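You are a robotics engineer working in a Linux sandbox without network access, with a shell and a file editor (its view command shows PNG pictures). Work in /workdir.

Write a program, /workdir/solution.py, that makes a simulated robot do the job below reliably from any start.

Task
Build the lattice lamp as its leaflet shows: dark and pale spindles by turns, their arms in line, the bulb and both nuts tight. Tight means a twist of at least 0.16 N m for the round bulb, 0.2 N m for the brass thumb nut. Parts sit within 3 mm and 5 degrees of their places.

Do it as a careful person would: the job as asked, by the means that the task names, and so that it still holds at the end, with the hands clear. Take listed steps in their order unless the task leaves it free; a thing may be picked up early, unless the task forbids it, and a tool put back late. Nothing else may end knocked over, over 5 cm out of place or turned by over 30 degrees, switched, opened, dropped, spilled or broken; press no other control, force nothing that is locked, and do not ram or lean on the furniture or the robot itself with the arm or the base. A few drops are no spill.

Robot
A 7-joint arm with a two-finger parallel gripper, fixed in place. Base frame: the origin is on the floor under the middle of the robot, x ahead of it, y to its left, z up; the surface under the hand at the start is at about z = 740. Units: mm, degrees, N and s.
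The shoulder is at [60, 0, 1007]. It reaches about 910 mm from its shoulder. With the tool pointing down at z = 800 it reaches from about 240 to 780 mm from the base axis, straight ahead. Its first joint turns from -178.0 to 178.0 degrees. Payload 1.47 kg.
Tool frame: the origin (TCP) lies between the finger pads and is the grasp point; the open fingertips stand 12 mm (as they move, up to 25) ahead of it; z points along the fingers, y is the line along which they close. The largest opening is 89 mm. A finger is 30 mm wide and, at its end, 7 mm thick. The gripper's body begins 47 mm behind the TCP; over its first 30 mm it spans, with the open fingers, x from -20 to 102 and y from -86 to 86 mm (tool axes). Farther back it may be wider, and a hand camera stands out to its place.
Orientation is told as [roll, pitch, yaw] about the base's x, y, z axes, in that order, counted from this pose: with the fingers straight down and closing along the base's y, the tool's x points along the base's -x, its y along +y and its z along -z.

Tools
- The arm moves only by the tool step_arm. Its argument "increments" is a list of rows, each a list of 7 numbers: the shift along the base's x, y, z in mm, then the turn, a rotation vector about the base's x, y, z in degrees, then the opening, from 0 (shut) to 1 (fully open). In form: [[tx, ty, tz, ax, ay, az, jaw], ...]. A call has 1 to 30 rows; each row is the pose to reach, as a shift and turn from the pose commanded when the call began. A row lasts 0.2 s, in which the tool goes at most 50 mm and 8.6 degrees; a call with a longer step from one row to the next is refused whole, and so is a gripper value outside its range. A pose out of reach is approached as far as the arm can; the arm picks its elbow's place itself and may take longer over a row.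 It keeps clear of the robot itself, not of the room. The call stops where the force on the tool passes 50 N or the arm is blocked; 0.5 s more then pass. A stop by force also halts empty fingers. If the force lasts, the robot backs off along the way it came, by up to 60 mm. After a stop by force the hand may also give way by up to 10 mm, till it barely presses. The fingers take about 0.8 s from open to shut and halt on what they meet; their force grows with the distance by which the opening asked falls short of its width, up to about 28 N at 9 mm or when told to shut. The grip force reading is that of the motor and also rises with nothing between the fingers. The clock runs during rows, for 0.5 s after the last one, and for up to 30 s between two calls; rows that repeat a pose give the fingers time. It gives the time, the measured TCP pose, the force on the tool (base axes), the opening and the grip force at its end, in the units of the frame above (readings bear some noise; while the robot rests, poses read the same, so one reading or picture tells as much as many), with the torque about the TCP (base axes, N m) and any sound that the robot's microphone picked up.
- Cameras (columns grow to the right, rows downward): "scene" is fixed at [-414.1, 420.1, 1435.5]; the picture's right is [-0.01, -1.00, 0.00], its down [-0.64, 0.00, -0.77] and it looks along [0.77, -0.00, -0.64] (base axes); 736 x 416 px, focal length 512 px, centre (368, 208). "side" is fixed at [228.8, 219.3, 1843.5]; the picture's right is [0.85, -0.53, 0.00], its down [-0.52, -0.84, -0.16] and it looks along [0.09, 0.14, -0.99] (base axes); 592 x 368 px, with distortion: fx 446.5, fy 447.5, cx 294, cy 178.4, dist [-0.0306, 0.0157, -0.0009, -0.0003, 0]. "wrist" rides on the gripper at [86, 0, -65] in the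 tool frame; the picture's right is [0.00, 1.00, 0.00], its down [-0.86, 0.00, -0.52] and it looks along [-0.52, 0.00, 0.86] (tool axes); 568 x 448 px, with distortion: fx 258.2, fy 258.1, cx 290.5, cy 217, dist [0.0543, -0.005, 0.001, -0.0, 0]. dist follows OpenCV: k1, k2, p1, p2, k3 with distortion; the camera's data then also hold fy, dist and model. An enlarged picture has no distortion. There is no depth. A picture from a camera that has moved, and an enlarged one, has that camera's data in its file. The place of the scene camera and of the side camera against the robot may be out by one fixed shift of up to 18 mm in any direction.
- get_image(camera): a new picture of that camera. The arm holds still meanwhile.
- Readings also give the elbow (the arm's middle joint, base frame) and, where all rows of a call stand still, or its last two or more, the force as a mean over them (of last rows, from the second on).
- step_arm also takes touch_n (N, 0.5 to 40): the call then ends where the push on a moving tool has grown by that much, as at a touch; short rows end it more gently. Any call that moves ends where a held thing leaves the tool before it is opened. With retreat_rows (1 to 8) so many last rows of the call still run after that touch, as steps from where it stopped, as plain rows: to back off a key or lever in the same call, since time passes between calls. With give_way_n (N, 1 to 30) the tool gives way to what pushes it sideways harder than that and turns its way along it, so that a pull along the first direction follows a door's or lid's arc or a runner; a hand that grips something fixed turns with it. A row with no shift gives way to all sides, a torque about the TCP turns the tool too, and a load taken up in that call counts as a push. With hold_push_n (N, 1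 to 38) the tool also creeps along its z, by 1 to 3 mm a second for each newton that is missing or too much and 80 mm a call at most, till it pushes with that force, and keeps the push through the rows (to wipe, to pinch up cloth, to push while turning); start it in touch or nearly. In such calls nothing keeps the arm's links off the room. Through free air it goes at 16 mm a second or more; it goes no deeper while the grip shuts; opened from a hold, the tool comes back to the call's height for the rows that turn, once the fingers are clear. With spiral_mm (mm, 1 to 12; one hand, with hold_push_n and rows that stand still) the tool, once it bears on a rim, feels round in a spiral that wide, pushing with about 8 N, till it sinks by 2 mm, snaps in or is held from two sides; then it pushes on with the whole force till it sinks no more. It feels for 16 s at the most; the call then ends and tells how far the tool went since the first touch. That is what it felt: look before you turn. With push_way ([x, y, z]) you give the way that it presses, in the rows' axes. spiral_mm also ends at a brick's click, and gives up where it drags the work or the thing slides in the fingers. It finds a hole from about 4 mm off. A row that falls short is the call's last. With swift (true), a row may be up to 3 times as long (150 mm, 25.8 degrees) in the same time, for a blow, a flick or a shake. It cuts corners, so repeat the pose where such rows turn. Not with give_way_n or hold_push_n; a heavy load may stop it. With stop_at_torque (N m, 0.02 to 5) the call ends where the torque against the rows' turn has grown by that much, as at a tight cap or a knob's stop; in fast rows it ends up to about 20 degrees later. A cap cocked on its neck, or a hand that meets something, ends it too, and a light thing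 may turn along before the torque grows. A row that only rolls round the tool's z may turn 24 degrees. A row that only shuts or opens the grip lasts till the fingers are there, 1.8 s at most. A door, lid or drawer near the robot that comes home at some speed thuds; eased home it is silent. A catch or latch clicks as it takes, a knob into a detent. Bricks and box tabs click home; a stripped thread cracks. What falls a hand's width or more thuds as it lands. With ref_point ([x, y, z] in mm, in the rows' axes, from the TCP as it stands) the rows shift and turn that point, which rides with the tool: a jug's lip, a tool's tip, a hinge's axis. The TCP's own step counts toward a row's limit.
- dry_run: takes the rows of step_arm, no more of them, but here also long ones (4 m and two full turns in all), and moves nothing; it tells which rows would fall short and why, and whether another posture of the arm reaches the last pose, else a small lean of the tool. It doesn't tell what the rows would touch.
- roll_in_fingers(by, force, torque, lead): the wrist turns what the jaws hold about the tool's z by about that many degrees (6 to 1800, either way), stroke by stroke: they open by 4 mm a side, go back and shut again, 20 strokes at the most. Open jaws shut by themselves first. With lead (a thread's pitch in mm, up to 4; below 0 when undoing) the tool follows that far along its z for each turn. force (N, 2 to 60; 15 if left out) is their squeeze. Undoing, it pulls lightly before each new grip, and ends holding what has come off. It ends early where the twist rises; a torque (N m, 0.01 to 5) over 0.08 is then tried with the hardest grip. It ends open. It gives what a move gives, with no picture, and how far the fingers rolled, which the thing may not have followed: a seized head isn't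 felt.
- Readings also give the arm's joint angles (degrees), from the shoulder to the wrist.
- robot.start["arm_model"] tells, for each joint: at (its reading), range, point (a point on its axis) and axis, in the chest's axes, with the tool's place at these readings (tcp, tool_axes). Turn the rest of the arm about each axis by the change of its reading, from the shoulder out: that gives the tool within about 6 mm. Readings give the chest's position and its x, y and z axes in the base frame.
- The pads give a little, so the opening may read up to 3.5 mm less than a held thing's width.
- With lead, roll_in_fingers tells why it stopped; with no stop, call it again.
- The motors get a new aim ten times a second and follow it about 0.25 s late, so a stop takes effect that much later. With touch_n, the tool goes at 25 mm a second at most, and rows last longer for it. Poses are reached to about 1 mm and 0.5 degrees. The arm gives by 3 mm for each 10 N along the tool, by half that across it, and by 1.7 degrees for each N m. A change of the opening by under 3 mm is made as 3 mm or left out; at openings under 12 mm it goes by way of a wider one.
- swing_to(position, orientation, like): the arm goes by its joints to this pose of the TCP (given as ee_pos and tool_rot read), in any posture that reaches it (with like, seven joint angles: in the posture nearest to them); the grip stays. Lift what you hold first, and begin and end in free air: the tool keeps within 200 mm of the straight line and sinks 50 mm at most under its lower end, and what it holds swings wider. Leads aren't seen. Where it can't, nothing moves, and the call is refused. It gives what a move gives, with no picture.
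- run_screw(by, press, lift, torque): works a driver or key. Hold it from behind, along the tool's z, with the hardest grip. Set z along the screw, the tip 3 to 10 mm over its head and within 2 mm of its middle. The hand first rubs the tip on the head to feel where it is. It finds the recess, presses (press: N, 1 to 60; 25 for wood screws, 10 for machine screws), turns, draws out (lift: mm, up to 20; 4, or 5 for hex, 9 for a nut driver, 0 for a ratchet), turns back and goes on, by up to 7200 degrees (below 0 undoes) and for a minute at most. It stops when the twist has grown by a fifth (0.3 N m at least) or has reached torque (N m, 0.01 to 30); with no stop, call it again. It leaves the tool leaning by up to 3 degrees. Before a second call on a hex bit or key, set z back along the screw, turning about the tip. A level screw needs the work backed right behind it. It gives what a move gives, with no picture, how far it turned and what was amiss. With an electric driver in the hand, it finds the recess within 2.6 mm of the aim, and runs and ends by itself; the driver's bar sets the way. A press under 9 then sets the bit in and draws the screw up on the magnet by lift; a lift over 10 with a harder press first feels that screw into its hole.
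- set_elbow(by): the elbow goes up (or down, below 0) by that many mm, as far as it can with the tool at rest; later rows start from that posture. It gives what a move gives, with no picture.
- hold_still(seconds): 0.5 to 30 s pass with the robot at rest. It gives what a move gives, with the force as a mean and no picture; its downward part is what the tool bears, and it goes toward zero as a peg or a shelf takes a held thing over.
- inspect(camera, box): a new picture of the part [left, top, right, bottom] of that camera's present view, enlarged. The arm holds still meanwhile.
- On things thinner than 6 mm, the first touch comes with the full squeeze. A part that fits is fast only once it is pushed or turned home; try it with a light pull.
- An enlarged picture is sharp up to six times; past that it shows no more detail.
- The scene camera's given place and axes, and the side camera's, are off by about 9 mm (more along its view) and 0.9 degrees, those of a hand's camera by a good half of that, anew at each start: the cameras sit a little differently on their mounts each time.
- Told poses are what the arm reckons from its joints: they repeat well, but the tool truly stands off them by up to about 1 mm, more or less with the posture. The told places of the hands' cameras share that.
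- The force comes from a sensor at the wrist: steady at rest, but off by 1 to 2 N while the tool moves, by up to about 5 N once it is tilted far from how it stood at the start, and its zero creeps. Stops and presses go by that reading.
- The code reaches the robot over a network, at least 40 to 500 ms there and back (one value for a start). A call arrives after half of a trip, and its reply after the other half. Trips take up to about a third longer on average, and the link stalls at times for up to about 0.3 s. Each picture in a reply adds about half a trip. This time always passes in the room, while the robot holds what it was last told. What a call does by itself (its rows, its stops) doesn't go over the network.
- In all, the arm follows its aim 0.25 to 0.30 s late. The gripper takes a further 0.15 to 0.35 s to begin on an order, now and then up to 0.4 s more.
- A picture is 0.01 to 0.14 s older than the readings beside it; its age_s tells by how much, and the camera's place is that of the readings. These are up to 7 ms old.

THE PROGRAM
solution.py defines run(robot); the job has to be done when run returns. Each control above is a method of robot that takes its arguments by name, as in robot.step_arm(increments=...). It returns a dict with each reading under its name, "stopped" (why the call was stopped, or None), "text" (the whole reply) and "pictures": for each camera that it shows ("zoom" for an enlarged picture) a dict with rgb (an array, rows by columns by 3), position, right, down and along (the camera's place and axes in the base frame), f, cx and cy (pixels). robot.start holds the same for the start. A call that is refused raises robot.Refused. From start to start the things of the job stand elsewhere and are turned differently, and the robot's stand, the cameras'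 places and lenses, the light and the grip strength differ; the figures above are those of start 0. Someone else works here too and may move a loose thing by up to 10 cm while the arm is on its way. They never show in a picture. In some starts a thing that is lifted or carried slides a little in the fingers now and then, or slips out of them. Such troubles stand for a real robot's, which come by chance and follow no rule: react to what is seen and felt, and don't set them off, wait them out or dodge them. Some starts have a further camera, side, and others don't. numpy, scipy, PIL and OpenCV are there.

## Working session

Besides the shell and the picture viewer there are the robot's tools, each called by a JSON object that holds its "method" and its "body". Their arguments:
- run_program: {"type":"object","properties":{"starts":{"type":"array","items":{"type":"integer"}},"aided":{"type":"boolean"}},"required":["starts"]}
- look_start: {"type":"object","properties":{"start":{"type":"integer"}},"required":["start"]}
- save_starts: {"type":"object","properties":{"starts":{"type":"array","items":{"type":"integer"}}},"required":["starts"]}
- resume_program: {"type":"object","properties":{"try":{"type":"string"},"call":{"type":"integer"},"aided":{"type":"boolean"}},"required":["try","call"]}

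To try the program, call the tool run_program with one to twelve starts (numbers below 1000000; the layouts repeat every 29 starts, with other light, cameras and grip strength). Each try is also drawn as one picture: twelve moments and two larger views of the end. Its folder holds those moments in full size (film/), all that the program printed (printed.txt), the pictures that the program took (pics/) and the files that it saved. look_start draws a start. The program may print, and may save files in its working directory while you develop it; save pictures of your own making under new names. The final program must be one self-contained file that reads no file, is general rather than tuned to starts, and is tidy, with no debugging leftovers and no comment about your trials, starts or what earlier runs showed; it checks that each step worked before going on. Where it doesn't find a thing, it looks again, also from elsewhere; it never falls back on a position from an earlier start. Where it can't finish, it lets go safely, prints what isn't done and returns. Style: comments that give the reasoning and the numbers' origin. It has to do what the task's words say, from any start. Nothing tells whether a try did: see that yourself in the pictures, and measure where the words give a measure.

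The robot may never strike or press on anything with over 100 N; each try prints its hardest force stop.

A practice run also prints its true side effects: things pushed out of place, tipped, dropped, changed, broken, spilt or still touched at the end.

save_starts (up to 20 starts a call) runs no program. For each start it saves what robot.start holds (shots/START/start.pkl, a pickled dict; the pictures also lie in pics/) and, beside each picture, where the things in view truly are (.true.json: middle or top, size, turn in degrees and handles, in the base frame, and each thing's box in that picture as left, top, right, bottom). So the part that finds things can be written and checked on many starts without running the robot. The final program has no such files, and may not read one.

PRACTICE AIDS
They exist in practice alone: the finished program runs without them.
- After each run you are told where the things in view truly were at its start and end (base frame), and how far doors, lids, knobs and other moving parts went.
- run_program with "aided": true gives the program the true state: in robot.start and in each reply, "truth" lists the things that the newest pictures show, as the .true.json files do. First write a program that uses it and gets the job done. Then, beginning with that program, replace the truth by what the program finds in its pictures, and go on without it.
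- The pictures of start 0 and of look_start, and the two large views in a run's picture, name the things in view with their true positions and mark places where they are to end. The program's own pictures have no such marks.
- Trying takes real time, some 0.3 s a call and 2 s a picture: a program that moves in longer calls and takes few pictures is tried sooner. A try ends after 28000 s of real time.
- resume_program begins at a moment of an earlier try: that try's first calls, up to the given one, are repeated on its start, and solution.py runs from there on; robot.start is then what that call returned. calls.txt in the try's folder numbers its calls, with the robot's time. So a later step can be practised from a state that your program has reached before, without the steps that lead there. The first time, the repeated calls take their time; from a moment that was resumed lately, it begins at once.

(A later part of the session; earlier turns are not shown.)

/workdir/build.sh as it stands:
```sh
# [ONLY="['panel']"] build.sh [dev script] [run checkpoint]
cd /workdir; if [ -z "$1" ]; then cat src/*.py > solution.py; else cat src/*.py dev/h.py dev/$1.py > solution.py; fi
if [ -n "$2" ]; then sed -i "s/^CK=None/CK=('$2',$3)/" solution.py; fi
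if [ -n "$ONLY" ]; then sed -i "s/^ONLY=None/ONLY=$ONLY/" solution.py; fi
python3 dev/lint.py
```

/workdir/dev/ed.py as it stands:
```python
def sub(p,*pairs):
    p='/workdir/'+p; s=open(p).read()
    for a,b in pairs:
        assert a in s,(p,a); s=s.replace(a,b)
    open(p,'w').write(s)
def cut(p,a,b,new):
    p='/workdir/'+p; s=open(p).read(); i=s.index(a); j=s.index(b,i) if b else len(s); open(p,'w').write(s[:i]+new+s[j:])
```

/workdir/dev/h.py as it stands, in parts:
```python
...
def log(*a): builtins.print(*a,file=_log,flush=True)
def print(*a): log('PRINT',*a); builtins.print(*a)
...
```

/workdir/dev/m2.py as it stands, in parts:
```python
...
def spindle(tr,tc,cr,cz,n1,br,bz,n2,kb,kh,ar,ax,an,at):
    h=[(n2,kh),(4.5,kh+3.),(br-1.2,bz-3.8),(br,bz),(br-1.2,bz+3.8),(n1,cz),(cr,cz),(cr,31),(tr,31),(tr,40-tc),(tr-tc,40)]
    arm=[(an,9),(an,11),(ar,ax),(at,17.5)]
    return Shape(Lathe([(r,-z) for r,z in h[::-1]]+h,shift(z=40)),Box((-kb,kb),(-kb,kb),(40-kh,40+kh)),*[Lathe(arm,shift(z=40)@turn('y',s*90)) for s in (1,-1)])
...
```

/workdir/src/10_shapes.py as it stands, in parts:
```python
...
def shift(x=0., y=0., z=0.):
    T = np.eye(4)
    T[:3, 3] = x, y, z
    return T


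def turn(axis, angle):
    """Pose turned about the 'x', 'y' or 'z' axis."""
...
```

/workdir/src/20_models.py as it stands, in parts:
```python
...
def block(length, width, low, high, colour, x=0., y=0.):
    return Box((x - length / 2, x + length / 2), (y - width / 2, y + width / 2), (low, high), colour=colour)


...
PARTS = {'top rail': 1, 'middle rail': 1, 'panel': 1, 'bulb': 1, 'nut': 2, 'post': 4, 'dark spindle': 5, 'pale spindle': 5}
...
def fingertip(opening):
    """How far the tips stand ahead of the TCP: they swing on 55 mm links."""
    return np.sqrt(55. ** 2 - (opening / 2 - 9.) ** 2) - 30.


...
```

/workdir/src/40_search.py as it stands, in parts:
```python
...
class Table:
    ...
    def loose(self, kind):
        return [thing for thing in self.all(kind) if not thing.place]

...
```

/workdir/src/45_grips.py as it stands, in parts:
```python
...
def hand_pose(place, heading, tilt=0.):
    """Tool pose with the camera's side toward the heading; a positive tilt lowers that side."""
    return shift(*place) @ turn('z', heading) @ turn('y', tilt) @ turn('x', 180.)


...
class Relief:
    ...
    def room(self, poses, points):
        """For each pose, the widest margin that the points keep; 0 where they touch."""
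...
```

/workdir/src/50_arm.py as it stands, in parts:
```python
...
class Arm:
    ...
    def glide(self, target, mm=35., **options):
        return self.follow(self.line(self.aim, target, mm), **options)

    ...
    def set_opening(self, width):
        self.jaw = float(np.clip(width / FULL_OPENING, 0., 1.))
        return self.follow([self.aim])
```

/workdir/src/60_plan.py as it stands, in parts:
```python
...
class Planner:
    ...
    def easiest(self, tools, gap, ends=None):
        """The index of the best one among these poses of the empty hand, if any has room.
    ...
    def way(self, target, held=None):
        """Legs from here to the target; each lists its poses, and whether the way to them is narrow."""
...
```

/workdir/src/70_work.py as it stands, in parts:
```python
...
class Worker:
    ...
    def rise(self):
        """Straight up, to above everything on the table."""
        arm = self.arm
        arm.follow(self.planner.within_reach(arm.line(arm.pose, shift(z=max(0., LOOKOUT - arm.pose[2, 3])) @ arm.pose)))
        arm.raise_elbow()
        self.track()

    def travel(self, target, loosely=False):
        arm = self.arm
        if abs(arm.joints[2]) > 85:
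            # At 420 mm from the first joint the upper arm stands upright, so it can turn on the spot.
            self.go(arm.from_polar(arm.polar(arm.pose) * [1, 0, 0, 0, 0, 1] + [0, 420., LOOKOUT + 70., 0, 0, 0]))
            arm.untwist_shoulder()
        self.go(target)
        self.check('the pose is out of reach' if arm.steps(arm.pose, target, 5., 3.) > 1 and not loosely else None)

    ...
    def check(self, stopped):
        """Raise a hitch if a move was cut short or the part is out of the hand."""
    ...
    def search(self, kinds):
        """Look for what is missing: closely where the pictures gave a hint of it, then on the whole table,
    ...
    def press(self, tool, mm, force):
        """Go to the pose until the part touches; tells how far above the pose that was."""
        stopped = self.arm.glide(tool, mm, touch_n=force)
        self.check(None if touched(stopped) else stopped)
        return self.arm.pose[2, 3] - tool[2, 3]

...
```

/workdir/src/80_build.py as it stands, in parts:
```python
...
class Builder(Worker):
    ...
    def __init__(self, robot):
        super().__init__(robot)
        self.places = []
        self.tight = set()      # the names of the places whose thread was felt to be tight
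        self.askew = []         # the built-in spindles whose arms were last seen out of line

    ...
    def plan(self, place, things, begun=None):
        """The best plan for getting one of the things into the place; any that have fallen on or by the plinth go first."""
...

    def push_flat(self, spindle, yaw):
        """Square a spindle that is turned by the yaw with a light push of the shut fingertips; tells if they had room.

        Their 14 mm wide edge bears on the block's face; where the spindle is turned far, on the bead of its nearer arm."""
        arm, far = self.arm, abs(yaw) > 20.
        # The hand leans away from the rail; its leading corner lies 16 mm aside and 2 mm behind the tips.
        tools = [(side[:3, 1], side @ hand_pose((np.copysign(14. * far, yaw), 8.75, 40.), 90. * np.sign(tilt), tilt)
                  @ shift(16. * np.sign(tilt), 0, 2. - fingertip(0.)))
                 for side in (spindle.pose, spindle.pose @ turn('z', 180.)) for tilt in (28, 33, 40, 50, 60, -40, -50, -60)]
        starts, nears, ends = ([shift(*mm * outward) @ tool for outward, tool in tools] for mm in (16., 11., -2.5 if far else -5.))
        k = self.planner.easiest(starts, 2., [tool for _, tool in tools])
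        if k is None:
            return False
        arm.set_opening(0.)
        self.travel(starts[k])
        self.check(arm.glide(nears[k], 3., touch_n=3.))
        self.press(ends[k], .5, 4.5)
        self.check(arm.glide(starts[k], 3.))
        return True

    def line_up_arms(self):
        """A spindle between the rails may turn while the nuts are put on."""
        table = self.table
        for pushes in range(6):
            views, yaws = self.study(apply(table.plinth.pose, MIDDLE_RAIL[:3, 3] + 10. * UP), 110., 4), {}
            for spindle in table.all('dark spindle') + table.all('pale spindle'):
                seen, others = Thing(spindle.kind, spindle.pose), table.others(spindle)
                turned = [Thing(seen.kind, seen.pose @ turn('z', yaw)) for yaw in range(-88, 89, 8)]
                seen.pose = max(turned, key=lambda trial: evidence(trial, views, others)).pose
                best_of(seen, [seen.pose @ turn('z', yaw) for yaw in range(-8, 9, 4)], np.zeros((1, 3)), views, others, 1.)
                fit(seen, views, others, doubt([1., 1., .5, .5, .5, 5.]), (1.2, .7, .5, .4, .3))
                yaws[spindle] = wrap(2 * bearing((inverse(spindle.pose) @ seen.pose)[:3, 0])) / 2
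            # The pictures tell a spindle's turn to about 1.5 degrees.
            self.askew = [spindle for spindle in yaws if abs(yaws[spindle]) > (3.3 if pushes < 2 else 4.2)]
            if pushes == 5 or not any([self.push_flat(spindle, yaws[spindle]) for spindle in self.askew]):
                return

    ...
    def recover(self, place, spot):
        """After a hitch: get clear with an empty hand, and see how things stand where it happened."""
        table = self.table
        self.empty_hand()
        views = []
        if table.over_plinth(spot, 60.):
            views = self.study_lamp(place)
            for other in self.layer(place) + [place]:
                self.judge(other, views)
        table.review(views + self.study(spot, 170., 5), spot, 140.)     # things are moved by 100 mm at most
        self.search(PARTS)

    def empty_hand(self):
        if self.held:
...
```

```bash
cd /workdir; awk '/PRINT middle rail: the pose is out of reach/,/judge .* middle rail True/' runs/044_start16/log.txt | grep -E " j\[|swing|^plan|^CHECK" | cut -c1-190 | tail -22; python3 - <<'E'
import glob,re,numpy as np
J=[]
for f in glob.glob('/workdir/runs/0[34]*_start*/log.txt'):
    for m in re.finditer(r' j\[([-0-9,]+)\]',open(f).read()): J.append([int(x) for x in m.group(1).split(',')])
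J=np.array(J); print(len(J))
for lo,hi in ((0,15),(15,30),(30,45),(45,85),(85,200)):
    s=J[(abs(J[:,2])>=lo)&(abs(J[:,2])<hi)]; print(lo,hi,len(s),np.percentile(s[:,1],[0,.1,1,5,50]))
E
```

```text
CHECKPOINT 627 RECOVER middle rail t 1192.5
  #633 20x[25.8,85.5,-98.9,3.9,26.1,146.8,1] -> [331,248.4,980.9] F[-0.5,0.6,0.6] T[-0.06,-0.08,0.01] w88.4 j[-62,-88,56,124,62,116,-74] 
  #637 14x[-105.9,-25.2,-3.4,-7.5,18,98.9,1] -> [245.6,239.5,968.9] F[-0.3,1.1,0.6] T[-0.11,-0.04,0.01] w88.7 j[-60,-109,46,128,58,135,-175] 
  #641 20x[60.9,-95.9,-0.3,-14.7,-19.6,-147.3,1] -> [306.3,143.2,968.4] F[-0.7,0.5,0.3] T[-0.05,-0.1,0.02] w88.4 j[-80,-100,50,130,55,134,-48] 
  #642 16x[18.1,-84.4,-0.3,-21.5,5,-117.3,1] -> [324.9,59.1,967.6] F[-0.9,0.2,-0.2] T[0,-0.12,-0.04] w88.4 j[-102,-98,50,132,54,139,49] 
  #645 10x[49.8,32.4,3.1,6.8,-16.8,69.2,1] -> [374.3,91.5,971.6] F[-0.4,0.2,-0.3] T[-0.03,-0.05,-0.02] w88.4 j[-88,-92,52,133,63,123,-2] 
  #653 9x[157.1,-279.5,-50.7,0,-0.1,-0.2,1] -> [561.5,-118.7,1028.7] F[-0.1,0.8,0] T[-0.11,-0.01,-0.01] w88.4 j[-135,-62,74,88,59,108,-52] 
  #659 swing_to{'position': [468.7,-96.3,1149.7],'orientation': [0.2,0.1,-179.9],'like': [-13.288186942054324,0,0,96.7,0,93.5,-3.2]} -> [468.8,-95.9,1149.7] F[-0.6,0.3,0] T[-0.04,-0.08,-0.01
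  #660 12x[-5.6,77.3,-120.4,-2.8,3.2,89.9,1] -> [463.3,-18.7,1029.2] F[-0.4,0.5,-0.1] T[-0.06,-0.05,-0.01] w88.7 j[5,-14,-5,122,-5,73,-88] 
  #663 20x[-50.1,-78.3,0,3.3,-6.2,-145.6,1] -> [413.2,-97.5,1029] F[-0.5,0.7,-0.1] T[-0.09,-0.07,-0.01] w88.4 j[-19,-24,3,130,1,72,39] 
  #664 15x[-46.5,-45.1,-0.1,6.2,-1,-109.1,1] -> [367.2,-142.4,1029.3] F[-0.3,0.4,0] T[-0.06,-0.04,-0.01] w88.4 j[-41,-31,12,135,9,73,132] 
CHECKPOINT 666 BUILD middle rail t 1257.4
plan middle rail cost 1.6 tilt -15 final True take [304.9, 163.0, 770.9, 180.0, -15.0, -88.7] put [462.5, -126.0, 874.2, -179.9, -15.0, -87.8] 0.0s
  #668 11x[-61.9,305.2,0.2,-16.2,12.2,75.5,0.5] -> [304.3,163,1029.5] F[-0.5,1.2,0.7] T[-0.14,-0.07,-0.01] w41.1 j[-8,-39,38,133,9,86,110] 
plan middle rail cost -1.1 tilt -15 final True take [305.0, 162.3, 771.2, -180.0, -15.0, -88.8] put [462.5, -126.0, 874.2, -179.9, -15.0, -87.8] 0.0s
  #674 10x[0,0,-50,0,0,0,0.5]{'touch_n': 6.0} -> [305,162.3,770.8] F[-0.7,0.9,0.5] T[-0.1,-0.09,0.02] w41.1 j[16,-2,24,156,-19,36,144] 
  #682 22x[157.5,-288.8,122.7,0.1,-0,1,0] -> [462.8,-126.3,993.8] F[-0.5,1,-0.1] T[-0.13,-0.08,0.01] w28.1 j[-1,-13,-9,128,-19,63,87] 
  #688 18x[0,0,-88.5,0,0,0,0]{'touch_n': 6.0} -> [462,-126.5,887] F[-0.1,1.3,-0.1] T[-0.09,-0.07,-0.05] w28.1 j[-2,-5,-9,138,-21,45,91] 
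8487
0 15 3146 [-41.    -32.855 -30.    -24.     21.   ]
15 30 2726 [-43.    -38.275 -33.    -25.     20.   ]
30 45 1764 [-53.    -48.237 -40.37  -32.     16.   ]
45 85 792 [-109.    -103.463  -63.54   -47.      13.5  ]
85 200 59 [-53.  -53.  -53.  -44.3 -17. ]
```

```bash
cd /workdir; cat > /tmp/e.py <<'E'
exec(open('dev/ed.py').read())
sub('src/70_work.py',
("        if abs(arm.joints[2]) > 85:\n            # At 420 mm","        if abs(arm.joints[2]) > 85 or arm.joints[1] < -55:      # the shoulder has drifted far from its usual posture\n            # At 420 mm"),
("""        arm = self.arm
        arm.set_opening(0.)
        self.travel(shift(z=25.) @ plan.source)""","""        arm = self.arm
        self.rise()
        arm.set_opening(0.)
        self.travel(shift(z=25.) @ plan.source)"""))
cut('src/80_build.py','    def push_flat(','    def line_up_arms(','''    def push_flat(self, spindle, yaw):
        """Turn a spindle back by the yaw with a light push of the shut fingertips; tells if they had room.

        Their 14 mm wide edge bears on the block's face; where the spindle is turned far, on the bead of its
        nearer arm.  An arm that points at the hand would only jam, so it is swept aside, clear of the block."""
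        arm = self.arm
        if abs(yaw) > 45.:      # points along the row and out from the block's face: start, near, end
            path = [(-16., 16.), (-16., 5.), (8., 5.)]
        else:
            path = [(14., 16.), (14., 11.), (14., -2.5)] if abs(yaw) > 20. else [(0., 16.), (0., 11.), (0., -5.)]
        # The hand leans away from the rail; its leading corner lies 16 mm aside and 2 mm behind the tips.
        ways = [[side @ hand_pose((np.sign(yaw) * along, 8.75 + out, 40.), 90. * np.sign(tilt), tilt)
                 @ shift(16. * np.sign(tilt), 0, 2. - fingertip(0.))
                 for along, out in path + [(path[2][0], max(path[2][1], 0.)), (path[2][0], 16.)]]
                for side in (spindle.pose, spindle.pose @ turn('z', 180.)) for tilt in (28, 33, 40, 50, 60, -40, -50, -60)]
        k = self.planner.easiest([way[0] for way in ways], 2., [way[3] for way in ways])
        if k is None:
            return False
        start, near, end, _, clear = ways[k]
        arm.set_opening(0.)
        self.travel(start)
        self.press(near, 3., 3.)
        self.press(end, .5, 4.5)
        self.check(arm.glide(clear, 3.))
        return True

''')
sub('src/80_build.py',
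("for pushes in range(6):","for pushes in range(8):"),("if pushes == 5 or","if pushes == 7 or"),
("        self.askew = []         #","        self.vain = 0           # how many searches in a row have left a part missing\n        self.askew = []         #"),
("""        self.search(PARTS)

    def empty_hand""","""        if self.vain < 2 or not table.loose(place.kind):
            self.search(PARTS)
            self.vain = (self.vain + 1) * any(map(table.missing, PARTS))

    def empty_hand"""))
E
python3 /tmp/e.py; bash build.sh; sed -n '/def push_flat/,/def install/p' src/80_build.py; cat src/10_shapes.py
```

```text
    def push_flat(self, spindle, yaw):
        """Turn a spindle back by the yaw with a light push of the shut fingertips; tells if they had room.

        Their 14 mm wide edge bears on the block's face; where the spindle is turned far, on the bead of its
        nearer arm.  An arm that points at the hand would only jam, so it is swept aside, clear of the block."""
        arm = self.arm
        if abs(yaw) > 45.:      # points along the row and out from the block's face: start, near, end
            path = [(-16., 16.), (-16., 5.), (8., 5.)]
        else:
            path = [(14., 16.), (14., 11.), (14., -2.5)] if abs(yaw) > 20. else [(0., 16.), (0., 11.), (0., -5.)]
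        # The hand leans away from the rail; its leading corner lies 16 mm aside and 2 mm behind the tips.
        ways = [[side @ hand_pose((np.sign(yaw) * along, 8.75 + out, 40.), 90. * np.sign(tilt), tilt)
                 @ shift(16. * np.sign(tilt), 0, 2. - fingertip(0.))
                 for along, out in path + [(path[2][0], max(path[2][1], 0.)), (path[2][0], 16.)]]
                for side in (spindle.pose, spindle.pose @ turn('z', 180.)) for tilt in (28, 33, 40, 50, 60, -40, -50, -60)]
        k = self.planner.easiest([way[0] for way in ways], 2., [way[3] for way in ways])
        if k is None:
            return False
        start, near, end, _, clear = ways[k]
        arm.set_opening(0.)
        self.travel(start)
        self.press(near, 3., 3.)
        self.press(end, .5, 4.5)
        self.check(arm.glide(clear, 3.))
        return True

    def line_up_arms(self):
        """A spindle between the rails may turn while the nuts are put on."""
        table = self.table
        for pushes in range(8):
            views, yaws = self.study(apply(table.plinth.pose, MIDDLE_RAIL[:3, 3] + 10. * UP), 110., 4), {}
            for spindle in table.all('dark spindle') + table.all('pale spindle'):
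                seen, others = Thing(spindle.kind, spindle.pose), table.others(spindle)
                turned = [Thing(seen.kind, seen.pose @ turn('z', yaw)) for yaw in range(-88, 89, 8)]
                seen.pose = max(turned, key=lambda trial: evidence(trial, views, others)).pose
                best_of(seen, [seen.pose @ turn('z', yaw) for yaw in range(-8, 9, 4)], np.zeros((1, 3)), views, others, 1.)
                fit(seen, views, others, doubt([1., 1., .5, .5, .5, 5.]), (1.2, .7, .5, .4, .3))
                yaws[spindle] = wrap(2 * bearing((inverse(spindle.pose) @ seen.pose)[:3, 0])) / 2
            # The pictures tell a spindle's turn to about 1.5 degrees.
            self.askew = [spindle for spindle in yaws if abs(yaws[spindle]) > (3.3 if pushes < 2 else 4.2)]
            if pushes == 7 or not any([self.push_flat(spindle, yaws[spindle]) for spindle in self.askew]):
                return

    def install(self, place):
import collections
import contextlib
import functools
import itertools

import numpy as np
import cv2
from scipy import ndimage
from scipy.spatial import ConvexHull
from scipy.spatial.transform import Rotation

# ---------------------------------------------------------------------------
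# Geometry.  Lengths are mm, angles degrees, forces N.  A pose is a 4x4 matrix.
# ---------------------------------------------------------------------------
UP = np.array([0., 0., 1.])


def unit(v):
    v = np.asarray(v, float)
    return v / np.maximum(np.linalg.norm(v, axis=-1, keepdims=True), 1e-9)


def wrap(angle):
    return (angle + 180.) % 360. - 180.


def bearing(v):
    return np.degrees(np.arctan2(v[1], v[0]))


def angle_between(a, b):
    return np.degrees(np.arccos(np.clip(np.dot(unit(a), unit(b)), -1., 1.)))


def shift(x=0., y=0., z=0.):
    T = np.eye(4)
    T[:3, 3] = x, y, z
    return T


def turn(axis, angle):
    """Pose turned about the 'x', 'y' or 'z' axis."""
    i, j = {'x': (1, 2), 'y': (2, 0), 'z': (0, 1)}[axis]
    T = np.eye(4)
    T[i, i] = T[j, j] = np.cos(np.radians(angle))
    T[j, i] = np.sin(np.radians(angle))
    T[i, j] = -T[j, i]
    return T


def twist(v):
    """Pose from a shift and a rotation vector in radians."""
    T = shift(*v[:3])
    T[:3, :3] = cv2.Rodrigues(np.array(v[3:], float))[0]
    return T


def untwist(T):
    return np.r_[T[:3, 3], Rotation.from_matrix(T[:3, :3]).as_rotvec()]


def inverse(T):
    out = np.eye(4)
    out[:3, :3] = T[:3, :3].T
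    out[:3, 3] = -T[:3, :3].T @ T[:3, 3]
    return out


def apply(T, points):
    return np.asarray(points, float) @ T[:3, :3].T + T[:3, 3]


def spaced(lo, hi, step):
    """Middles of equal pieces of lo..hi, none longer than step."""
    n = max(1, int(np.ceil((hi - lo) / step)))
    return lo + (np.arange(n) + .5) * (hi - lo) / n


def circle(radius, z, step):
    a = spaced(0., 2 * np.pi, min(step / radius, .6))
    c, s = np.cos(a), np.sin(a)
    return np.c_[radius * c, radius * s, np.full_like(a, z)], np.c_[-s, c, 0 * a]


def thinned(P, step):
    """One of the points from each cube of this size."""
    return P[np.unique(np.round(P / step), axis=0, return_index=True)[1]]


class Box:
    """A block; the spans are given in the frame 'at'."""

    def __init__(self, x, y, z, at=np.eye(4), colour=None):
        spans = np.array([x, y, z], float)
        self.half = (spans[:, 1] - spans[:, 0]) / 2
        self.at = at @ shift(*spans.mean(axis=1))
        self.colour = colour

    def distance(self, P):
        q = np.abs(P) - self.half
        return np.linalg.norm(np.maximum(q, 0.), axis=-1) + np.minimum(q.max(axis=-1), 0.)

    def edges(self, eye, step):
        """Points and directions of the edges that border a face turned to the eye."""
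        points, ways = [np.zeros((0, 3))], [np.zeros((0, 3))]
        for k in range(3):
            i, j = (k + 1) % 3, (k + 2) % 3
            along = spaced(-self.half[k], self.half[k], step)
            for si, sj in ((1, 1), (1, -1), (-1, 1), (-1, -1)):
                if si * eye[i] > self.half[i] or sj * eye[j] > self.half[j]:
                    P = np.zeros((len(along), 3))
                    P[:, k], P[:, i], P[:, j] = along, si * self.half[i], sj * self.half[j]
                    points.append(P)
                    ways.append(np.tile(np.eye(3)[k], (len(P), 1)))
        return np.vstack(points), np.vstack(ways)

    def skin(self, step):
        ticks = [np.linspace(-h, h, int(np.ceil(2 * h / step)) + 1) for h in self.half]
        P = np.stack(np.meshgrid(*ticks), -1).reshape(-1, 3)
        return P[self.distance(P) > -1e-6]


class Lathe:
    """A turned shape about z; the profile lists (radius, z) with z rising."""

    def __init__(self, profile, at=np.eye(4), colour=None):
        r, z = np.array(profile, float).T
        middle = (z[0] + z[-1]) / 2
        self.r, self.z = np.r_[0., r, 0.], np.r_[z[0], z, z[-1]] - middle
        self.half = np.array([r.max(), r.max(), self.z[-1]])
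        self.at = at @ shift(z=middle)
        self.colour = colour
        self.normal = unit(np.c_[np.diff(self.z), -np.diff(self.r)])

    def distance(self, P):
        radial = np.hypot(P[..., 0], P[..., 1]) - np.interp(P[..., 2], self.z[1:-1], self.r[1:-1])
        return np.maximum(radial, np.abs(P[..., 2]) - self.half[2])

    def edges(self, eye, step):
        """Creases, and the outline where the surface turns away from the eye."""
        points, ways = [np.zeros((0, 3))], [np.zeros((0, 3))]
        for i in range(1, len(self.r) - 1):
            P, way = circle(self.r[i], self.z[i], step)
            outward = (P[:, :2] * (eye[:2] - P[:, :2])).sum(axis=1) / self.r[i]
            before, after = (n[0] * outward + n[1] * (eye[2] - self.z[i]) > 0 for n in self.normal[i - 1:i + 1])
            crease = self.normal[i - 1] @ self.normal[i] < .75      # bends by over 41 degrees
            keep = (before | after) if crease else (before != after)
            points.append(P[keep])
            ways.append(way[keep])
            nr, nz = self.normal[i]
            cos = (self.r[i] + nz / max(nr, 1e-6) * (self.z[i] - eye[2])) / max(np.hypot(*eye[:2]), 1e-6)
            if nr > 1e-6 and abs(cos) < 1:
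                for a in np.arctan2(eye[1], eye[0]) + np.arccos(cos) * np.array([1, -1]):
                    A, B = (np.array([self.r[k] * np.cos(a), self.r[k] * np.sin(a), self.z[k]]) for k in (i, i + 1))
                    part = spaced(0., 1., step / np.linalg.norm(B - A))
                    points.append(A + part[:, None] * (B - A))
                    ways.append(np.tile(unit(B - A), (len(part), 1)))
        return np.vstack(points), np.vstack(ways)

    def skin(self, step):
        rings = []
        for i in range(len(self.r) - 1):
            length = np.hypot(self.r[i + 1] - self.r[i], self.z[i + 1] - self.z[i])
            for t in np.linspace(0, 1, int(np.ceil(length / step)) + 1)[1:]:
                radius = max(.1, self.r[i] + t * (self.r[i + 1] - self.r[i]))
                rings.append(circle(radius, self.z[i] + t * (self.z[i + 1] - self.z[i]), step)[0])
        return np.vstack(rings)


class Rim:
    """The mouth of a hole that opens toward z: an edge to see, no solid."""

    def __init__(self, radius, at):
        self.radius, self.at = radius, at

    def edges(self, eye, step):
        P, way = circle(self.radius, 0., step / 2)
        return (P, way) if eye[2] > .2 * np.linalg.norm(eye) else (P[:0], way[:0])


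class Lines:
    """Straight edges that are always in sight, each given by its two ends."""

    def __init__(self, ends):
        self.ends = np.array(ends, float)
        self.centre, self.radius = self.ends.mean(axis=(0, 1)), 50.

    def edges(self, eye, step):
        parts = [spaced(0., 1., step / np.linalg.norm(b - a))[:, None] for a, b in self.ends]
        return (np.vstack([a + t * (b - a) for (a, b), t in zip(self.ends, parts)]),
                np.vstack([0 * t + unit(b - a) for (a, b), t in zip(self.ends, parts)]))


class Shape:
    """Solids and rims in one frame."""

    def __init__(self, *pieces):
        self.pieces = pieces
        self.solids = [p for p in pieces if not isinstance(p, Rim)]
        self.skin = np.vstack([apply(s.at, s.skin(5.)) for s in self.solids])
        self.centre = (self.skin.min(axis=0) + self.skin.max(axis=0)) / 2
        self.radius = np.linalg.norm(self.skin - self.centre, axis=1).max()

    def distance(self, P):
        return np.min([s.distance(apply(inverse(s.at), P)) for s in self.solids], axis=0)

    def hides(self, eye, P):
        """Which of the points are hidden from the eye, both given in the shape's frame."""
        hidden = np.zeros(len(P), bool)
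        for solid in self.solids:
            back = inverse(solid.at)
            start = apply(back, P)
            ray = unit(apply(back, eye) - start)
            ray[np.abs(ray) < 1e-9] = 1e-9
            ends = np.stack([(-solid.half - start) / ray, (solid.half - start) / ray])
            near = np.maximum(ends.min(axis=0).max(axis=1), 0.)
            far = np.minimum(ends.max(axis=0).min(axis=1), np.linalg.norm(eye - P, axis=1))
            hit = np.flatnonzero(~hidden & (far > near + .3))
            if len(hit):
                t = near[hit, None] + (far - near)[hit, None] * spaced(0., 1., 1 / 3 if isinstance(solid, Box) else 1 / 24)
                depth = solid.distance(start[hit, None] + t[..., None] * ray[hit, None])
                hidden[hit] = depth.min(axis=1) < -.25
        return hidden

    def edges(self, eye, step):
        found = [(p.at, p.edges(apply(inverse(p.at), eye), step)) for p in self.pieces]
        P = np.vstack([apply(at, e[0]) for at, e in found])
        way = np.vstack([e[1] @ at[:3, :3].T for at, e in found])
        seen = ~self.hides(eye, P)
        return P[seen], way[seen]
```

```bash
cd /workdir; cat src/30_vision.py
```

```text
# ---------------------------------------------------------------------------
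# Seeing: shapes are fitted to the edges in the hand camera's pictures.
# ---------------------------------------------------------------------------
# Mean and spread of each material's log brightness, red over green and green over blue,
# counted from those of the table top.
TONES = {'table': ((-.1, 0, 0), (.35, .022, .028)), 'floor': ((-.3, .08, -.04), (.15, .025, .025)),
         'dark': ((-1., .12, -.05), (.5, .05, .055)), 'beech': ((-.35, .065, .065), (.35, .022, .028)),
         'pale': ((-.3, .145, .18), (.35, .03, .05)), 'amber': ((-.55, .22, .3), (.22, .045, .15)),
         'brass': ((-.7, .25, .82), (.55, .12, .2)), 'white': ((.1, -.045, -.115), (.35, .03, .035))}


class Thing:
    """A thing on the table or in the hand."""

    def __init__(self, kind, pose, shape=None):
        self.kind, self.pose, self.shape = kind, pose, shape or SHAPES[kind]
        self.place = None       # its place on the lamp, once it sits there

    @property
    def centre(self):
        return apply(self.pose, self.shape.centre)

    @property
    def lean(self):
        return angle_between(self.pose[:3, 2], UP)

    @property
    def upright(self):
        return self.lean < 6.


def sample(image, uv):
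    """The image's values at pixel places of any array shape."""
    flat = np.clip(uv.reshape(-1, 2), -9, 9999).astype(np.float32)
    count = len(flat)
    flat = np.pad(flat, ((0, 1024 - count % 1024), (0, 0))).reshape(-1, 1024, 2)
    values = cv2.remap(image, flat, None, cv2.INTER_LINEAR)
    return values.reshape(-1, image.shape[2])[:count].reshape(uv.shape[:-1] + image.shape[2:])


class View:
    """A picture without distortion, its edges, and where the camera and the tool were."""

    def __init__(self, picture, tool, opening, camera):
        self.tool, self.opening, self.camera = tool, opening, camera
        self.f = picture['f']
        self.middle = np.array([picture['cx'], picture['cy']]) - .5     # told from the pixel's corner
        rgb = np.ascontiguousarray(picture['rgb'][..., :3])
        self.size = np.array(rgb.shape[1::-1])
        self.low, self.high = np.zeros(2), self.size - 1.       # corners of the part that holds picture
        if picture.get('dist') is not None:
            lens, ideal = (np.array([[self.f, 0, self.middle[0]], [0, fy, self.middle[1]], [0, 0, 1]])
                           for fy in (picture.get('fy', self.f), self.f))
            maps = cv2.initUndistortRectifyMap(lens, np.array(picture['dist'], float), None, ideal,
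                                               rgb.shape[1::-1], cv2.CV_32FC1)
            rgb = cv2.remap(rgb, *maps, cv2.INTER_CUBIC, borderMode=cv2.BORDER_REPLICATE)
            for k in (0, 1):
                filled = np.flatnonzero(((maps[k] >= 0) & (maps[k] <= self.high[k])).all(axis=k))
                self.low[k], self.high[k] = filled[0], filled[-1]
        self.rgb = rgb
        # Logarithms make steps in brightness and hue independent of the light.
        log = np.log(rgb.astype(np.float32) + 12.)
        r, g, b = log.transpose(2, 0, 1)
        self.tone = cv2.GaussianBlur(np.dstack([(r + g + b) / 3, r - g, g - b]), (0, 0), .8)
        gx, gy = (cv2.Sobel(self.tone, cv2.CV_32F, *d) / 8 for d in ((1, 0), (0, 1)))
        # Squaring the gradient as a complex number keeps its line but not its sign.
        self.field = np.dstack([(gx * gx - gy * gy).sum(axis=2), (2 * gx * gy).sum(axis=2)])
        self.grain = max(.004, 2.2 * np.sqrt(np.median(np.linalg.norm(self.field, axis=2))))
        self._soft, self._colours = {}, None

    @property
    def pose(self):
        return self.tool @ self.camera.mount @ self.camera.error

    def project(self, X):
        """Pixels and depths of points."""
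        local = apply(inverse(self.pose), X)
        depth = np.maximum(local[..., 2], 1.)
        return self.middle + self.f * local[..., :2] / depth[..., None], depth

    def ray(self, uv):
        return np.concatenate([(uv - self.middle) / self.f, np.ones(uv.shape[:-1] + (1,))], -1) @ self.pose[:3, :3].T

    def within(self, uv, margin=2):
        return ((uv >= self.low + margin) & (uv <= self.high - margin)).all(axis=-1)

    def clear(self, X, others):
        """Which points lie in the picture with neither the hand nor another thing before them."""
        eye = self.pose[:3, 3]
        seen = self.within(self.project(X)[0])
        if not seen.any():
            return seen
        middle = X[seen].mean(axis=0)
        spread = np.linalg.norm(X[seen] - middle, axis=1).max()
        for shape, pose in [(finger_screen(round(self.opening)), self.tool)] + [(t.shape, t.pose) for t in others]:
            offset = apply(pose, shape.centre) - eye
            nearest = np.clip(offset @ unit(middle - eye), 0., np.linalg.norm(middle - eye)) * unit(middle - eye)
            if np.linalg.norm(offset - nearest) < shape.radius + spread and seen.any():
                back = inverse(pose)
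                seen[seen] = ~shape.hides(apply(back, eye), apply(back, X[seen]))
        return seen

    def outline(self, shape, pose, others=(), gap=4.):
        """The shape's visible edge points, some pixels apart, and the edges' normals in the picture."""
        uv, depth = self.project(apply(pose, shape.centre))
        if depth < 20 or not self.within(uv, -1.2 * shape.radius * self.f / depth):
            return np.zeros((0, 3)), np.zeros((0, 2))
        P, way = shape.edges(apply(inverse(pose), self.pose[:3, 3]), max(gap * depth / self.f, shape.radius / 45))
        X, way = apply(pose, P), way @ pose[:3, :3].T
        seen = self.within(self.project(X)[0]) if isinstance(shape, Lines) else self.clear(X, others)
        along = unit(self.project(X[seen] + .2 * way[seen])[0] - self.project(X[seen])[0])
        return X[seen], np.c_[-along[:, 1], along[:, 0]]

    def nearest_edges(self, X, normal, slack):
        """For each point: how far along its normal the likeliest edge lies (px), and its strength (0..1)."""
        uv, depth = self.project(X)
        sigma = np.clip(slack * self.f / depth, 1., 14.)
        reach = int(2.5 * sigma.max()) + 1
        steps = np.arange(-reach, reach + 1.)
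        field = sample(self.field, uv[:, None] + steps[:, None] * normal[:, None])
        response = np.sqrt(np.maximum((field * doubled(normal)[:, None]).sum(axis=2), 0.))
        left, mid, right = response[:, :-2], response[:, 1:-1], response[:, 2:]
        offset = steps[1:-1] + .5 * (left - right) / np.minimum(left + right - 2 * mid, -1e-9)
        strength = mid ** 2 / (mid ** 2 + self.grain ** 2) * ((mid >= left) & (mid > right))
        liking = strength * mid ** .5 * np.exp(-.5 * (steps[1:-1] / sigma[:, None]) ** 2)
        best = np.arange(len(X)), liking.argmax(axis=1)
        return np.clip(offset[best], -reach, reach), strength[best], sigma

    def soft(self, blur):
        """The edge field, evened out in strength and spread by so many pixels."""
        blur = max(.5, round(2 * blur) / 2)
        if blur not in self._soft:
            self._soft = dict(list(self._soft.items())[-2:])        # each takes 2 MB
            self._soft[blur] = cv2.GaussianBlur(self.evened(), (0, 0), blur) * float(np.sqrt(1 + blur * blur / 1.5))
        return self._soft[blur]

    def evened(self):
        return self.field / (np.linalg.norm(self.field, axis=2, keepdims=True) + (1.5 * self.grain) ** 2)

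    def unexplained(self, things):
        """The soft edge field, and its strength, without the edges of the hand and of these things."""
        mask = self.unhidden()
        for thing in things:
            X = self.outline(thing.shape, thing.pose, [other for other in things if other is not thing], 2.)[0]
            for uv in self.project(X)[0]:
                cv2.circle(mask, tuple(map(round, uv)), 3, 0, -1)
        field = self.evened() * mask[..., None]
        return cv2.GaussianBlur(np.dstack([field, np.linalg.norm(field, axis=2)]), (0, 0), 2.)

    def colour(self, name):
        """For each pixel the chance that it shows this material."""
        if self._colours is None:
            tone = self.tone - self.camera.table_tone
            odds = {key: np.exp(-.5 * (((tone - np.float32(mean)) / np.float32(spread)) ** 2).sum(axis=2))
                    for key, (mean, spread) in TONES.items()}
            total = sum(odds.values()) + .005
            self._colours = {key: (255 * value / total).astype(np.uint8) for key, value in odds.items()}
        return self._colours[name] / np.float32(255)

    def unhidden(self):
        """1 for the pixels that show the room, 0 for the fingers and the empty border."""
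        mask = np.zeros(self.rgb.shape[:2], np.float32)
        mask[int(self.low[1]):int(self.high[1]), int(self.low[0]):int(self.high[0])] = 1
        for box in finger_boxes(self.opening, 3.):
            corners = self.project(apply(self.tool @ box.at, box.skin(999.)))[0]
            cv2.fillConvexPoly(mask, cv2.convexHull(corners.astype(np.int32)), 0)
        return mask


def doubled(normal):
    return np.c_[normal[:, 0] ** 2 - normal[:, 1] ** 2, 2 * normal[:, 0] * normal[:, 1]]


def equations(view, thing, others, slack):
    """Linear equations that tie the thing's and the camera's small motions to the edges seen."""
    X, normal = view.outline(thing.shape, thing.pose, others)
    if len(X) < 6:
        return None
    offset, strength, sigma = view.nearest_edges(X, normal, slack)
    local = apply(inverse(view.pose), X)
    gain = view.f / local[:, 2:] * np.c_[normal, -(normal * local[:, :2]).sum(axis=1) / local[:, 2]]
    world = gain @ view.pose[:3, :3].T
    of_thing = np.c_[world, np.cross(X - thing.centre, world)]
    of_camera = -np.c_[gain, np.cross(local, gain)]
    # Neighbouring points share their errors, so a point counts as 2 px of noise.
    weight = strength / (1 + (offset / sigma) ** 2) ** 2 / np.maximum(sigma, 2.) ** 2
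    return of_thing, of_camera, offset, weight


def moved(thing, step):
    """The thing's pose after a shift and a turn about its centre, in base axes."""
    return shift(*thing.centre) @ twist(step) @ shift(*-thing.centre) @ thing.pose


def doubt(spreads, frame=np.eye(4)):
    """Inverse covariance from three spreads in mm and three in degrees along a frame's axes."""
    axes = np.kron(np.eye(2), frame[:3, :3])
    return axes @ np.diag(1 / np.r_[spreads[:3], np.radians(spreads[3:])] ** 2) @ axes.T


def fit(thing, views, others, stiffness, slacks=(3., 2., 1.2, .7, .4, .3)):
    """Move the thing onto its edges; stiffness tells how firmly it is held to where it was."""
    total = np.zeros(6)
    for slack in slacks:
        H, g = stiffness.copy(), -stiffness @ total
        for view in views:
            rows = equations(view, thing, others, slack)
            if rows:
                J, _, offset, weight = rows
                H += (J.T * weight) @ J
                g += (J.T * weight) @ offset
        step = np.linalg.solve(H, g)
        thing.pose = moved(thing, step)
        total += step


def align(view, landmarks, things):
    """The tool stands off its told pose by a millimetre or so, differently in each posture.  This
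    moves the view onto things that are known, so that pictures from several sides agree."""
    stiffness, total = doubt([1.5, 1.5, 1.5, .2, .2, .2]), np.zeros(6)
    for slack in (3., 2., 1.2, .7, .4, .3):
        H, g = stiffness.copy(), -stiffness @ total
        for thing in landmarks:
            rows = equations(view, thing, [other for other in things if other is not thing], slack)
            if rows:
                _, J, offset, weight = rows
                H += (J.T * weight) @ J
                g += (J.T * weight) @ offset
        step = np.linalg.solve(H, g)
        view.tool = view.pose @ twist(step) @ inverse(view.pose) @ view.tool
        total += step


def match(thing, views, others):
    """The share of the thing's visible edges that the pictures bear out, and their number."""
    hits = count = 0
    for view in views:
        X, normal = view.outline(thing.shape, thing.pose, others)
        if len(X) >= 6:
            offset, strength, sigma = view.nearest_edges(X, normal, .5)
            hits += (strength * np.exp(-.5 * (offset / sigma) ** 2)).sum()
            count += len(X)
    return hits / max(count, 1), count


def evidence(thing, views, others, most=np.inf):
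    """Unlike the share, this gains nothing from a pose that hides edges; chance bears out up to 0.4 of them."""
    share, count = match(thing, views, others)
    return (share - .42) * min(count, most)


def best_of(thing, poses, shifts, views, others, blur):
    """Give the thing that one of the poses, with one of the shifts, which lies best on the edges."""
    scores = np.zeros((len(poses), len(shifts)))
    for k, pose in enumerate(poses):
        count = 0
        for view in views:
            X, normal = view.outline(thing.shape, pose, others, gap=5.)
            if len(X) >= 6:
                uv, depth = view.project(X + shifts[:, None])
                field = sample(view.soft(min(blur * view.f / depth.mean(), 8.)), uv)
                scores[k] += (field * doubled(normal)).sum(axis=(1, 2))
                count += len(X)
        scores[k] /= np.sqrt(count + 20)        # in units of what chance would give
    k, j = np.unravel_index(scores.argmax(), scores.shape)
    thing.pose = shift(*shifts[j]) @ poses[k]


def grid(reach, step):
    """Level shifts within a square."""
    ticks = np.arange(-round(reach / step), round(reach / step) + 1) * step
    return np.array([[x, y, 0.] for x in ticks for y in ticks])


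def finger_sightings(views):
    return [(Thing('fingers', view.tool, finger_outline(view.opening)), [view], (), doubt([.01] * 6)) for view in views]


class Camera:
    """Where the hand camera is told to sit on the tool, and how it truly sits against that."""

    def __init__(self, picture, tool):
        told = shift(*picture['position'])
        told[:3, :3] = Rotation.from_matrix(np.array([picture['right'], picture['down'], picture['along']]).T).as_matrix()
        self.mount = inverse(tool) @ told
        self.f, self.middle = picture['f'], np.array([picture['cx'], picture['cy']])
        self.size = np.array(picture['rgb'].shape[1::-1])
        self.error = np.eye(4)
        self.table_tone = np.array([5.05, .03, .12], np.float32)    # the beige top in average light

    def balance(self, views):
        """Take the table's tone in this light: the commonest one near the usual."""
        tones = np.vstack([view.tone[::6, ::6].reshape(-1, 3) for view in views])
        for width in (1.6, 1.3, 1., .8, .7, .7):
            near = (np.abs(tones - self.table_tone) < width * np.array([.3, .04, .05])).all(axis=1)
            if near.any():
                self.table_tone = np.median(tones[near], axis=0)

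    def calibrate(self, sightings, slacks):
        """Fit the error together with things' poses; a sighting is (thing, views, others, stiffness)."""
        size = 6 + 6 * len(sightings)
        prior = np.zeros((size, size))
        prior[:6, :6] = doubt([5, 5, 5, .6, .6, .6])      # the mount's stated scatter
        for k, sighting in enumerate(sightings, 1):
            prior[6 * k:6 * k + 6, 6 * k:6 * k + 6] = sighting[3]
        total = np.r_[untwist(self.error), np.zeros(size - 6)]
        for slack in slacks:
            H, g = prior.copy(), -prior @ total
            for k, (thing, views, others, _) in enumerate(sightings, 1):
                index = np.r_[0:6, 6 * k:6 * k + 6]
                for view in views:
                    rows = equations(view, thing, others, slack)
                    if rows:
                        J, weight = np.c_[rows[1], rows[0]], rows[3]
                        H[np.ix_(index, index)] += (J.T * weight) @ J
                        g[index] += (J.T * weight) @ rows[2]
            step = np.linalg.solve(H, g)
            total += step
            self.error = self.error @ twist(step[:6])
            for k, sighting in enumerate(sightings, 1):
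                sighting[0].pose = moved(sighting[0], step[6 * k:6 * k + 6])
```

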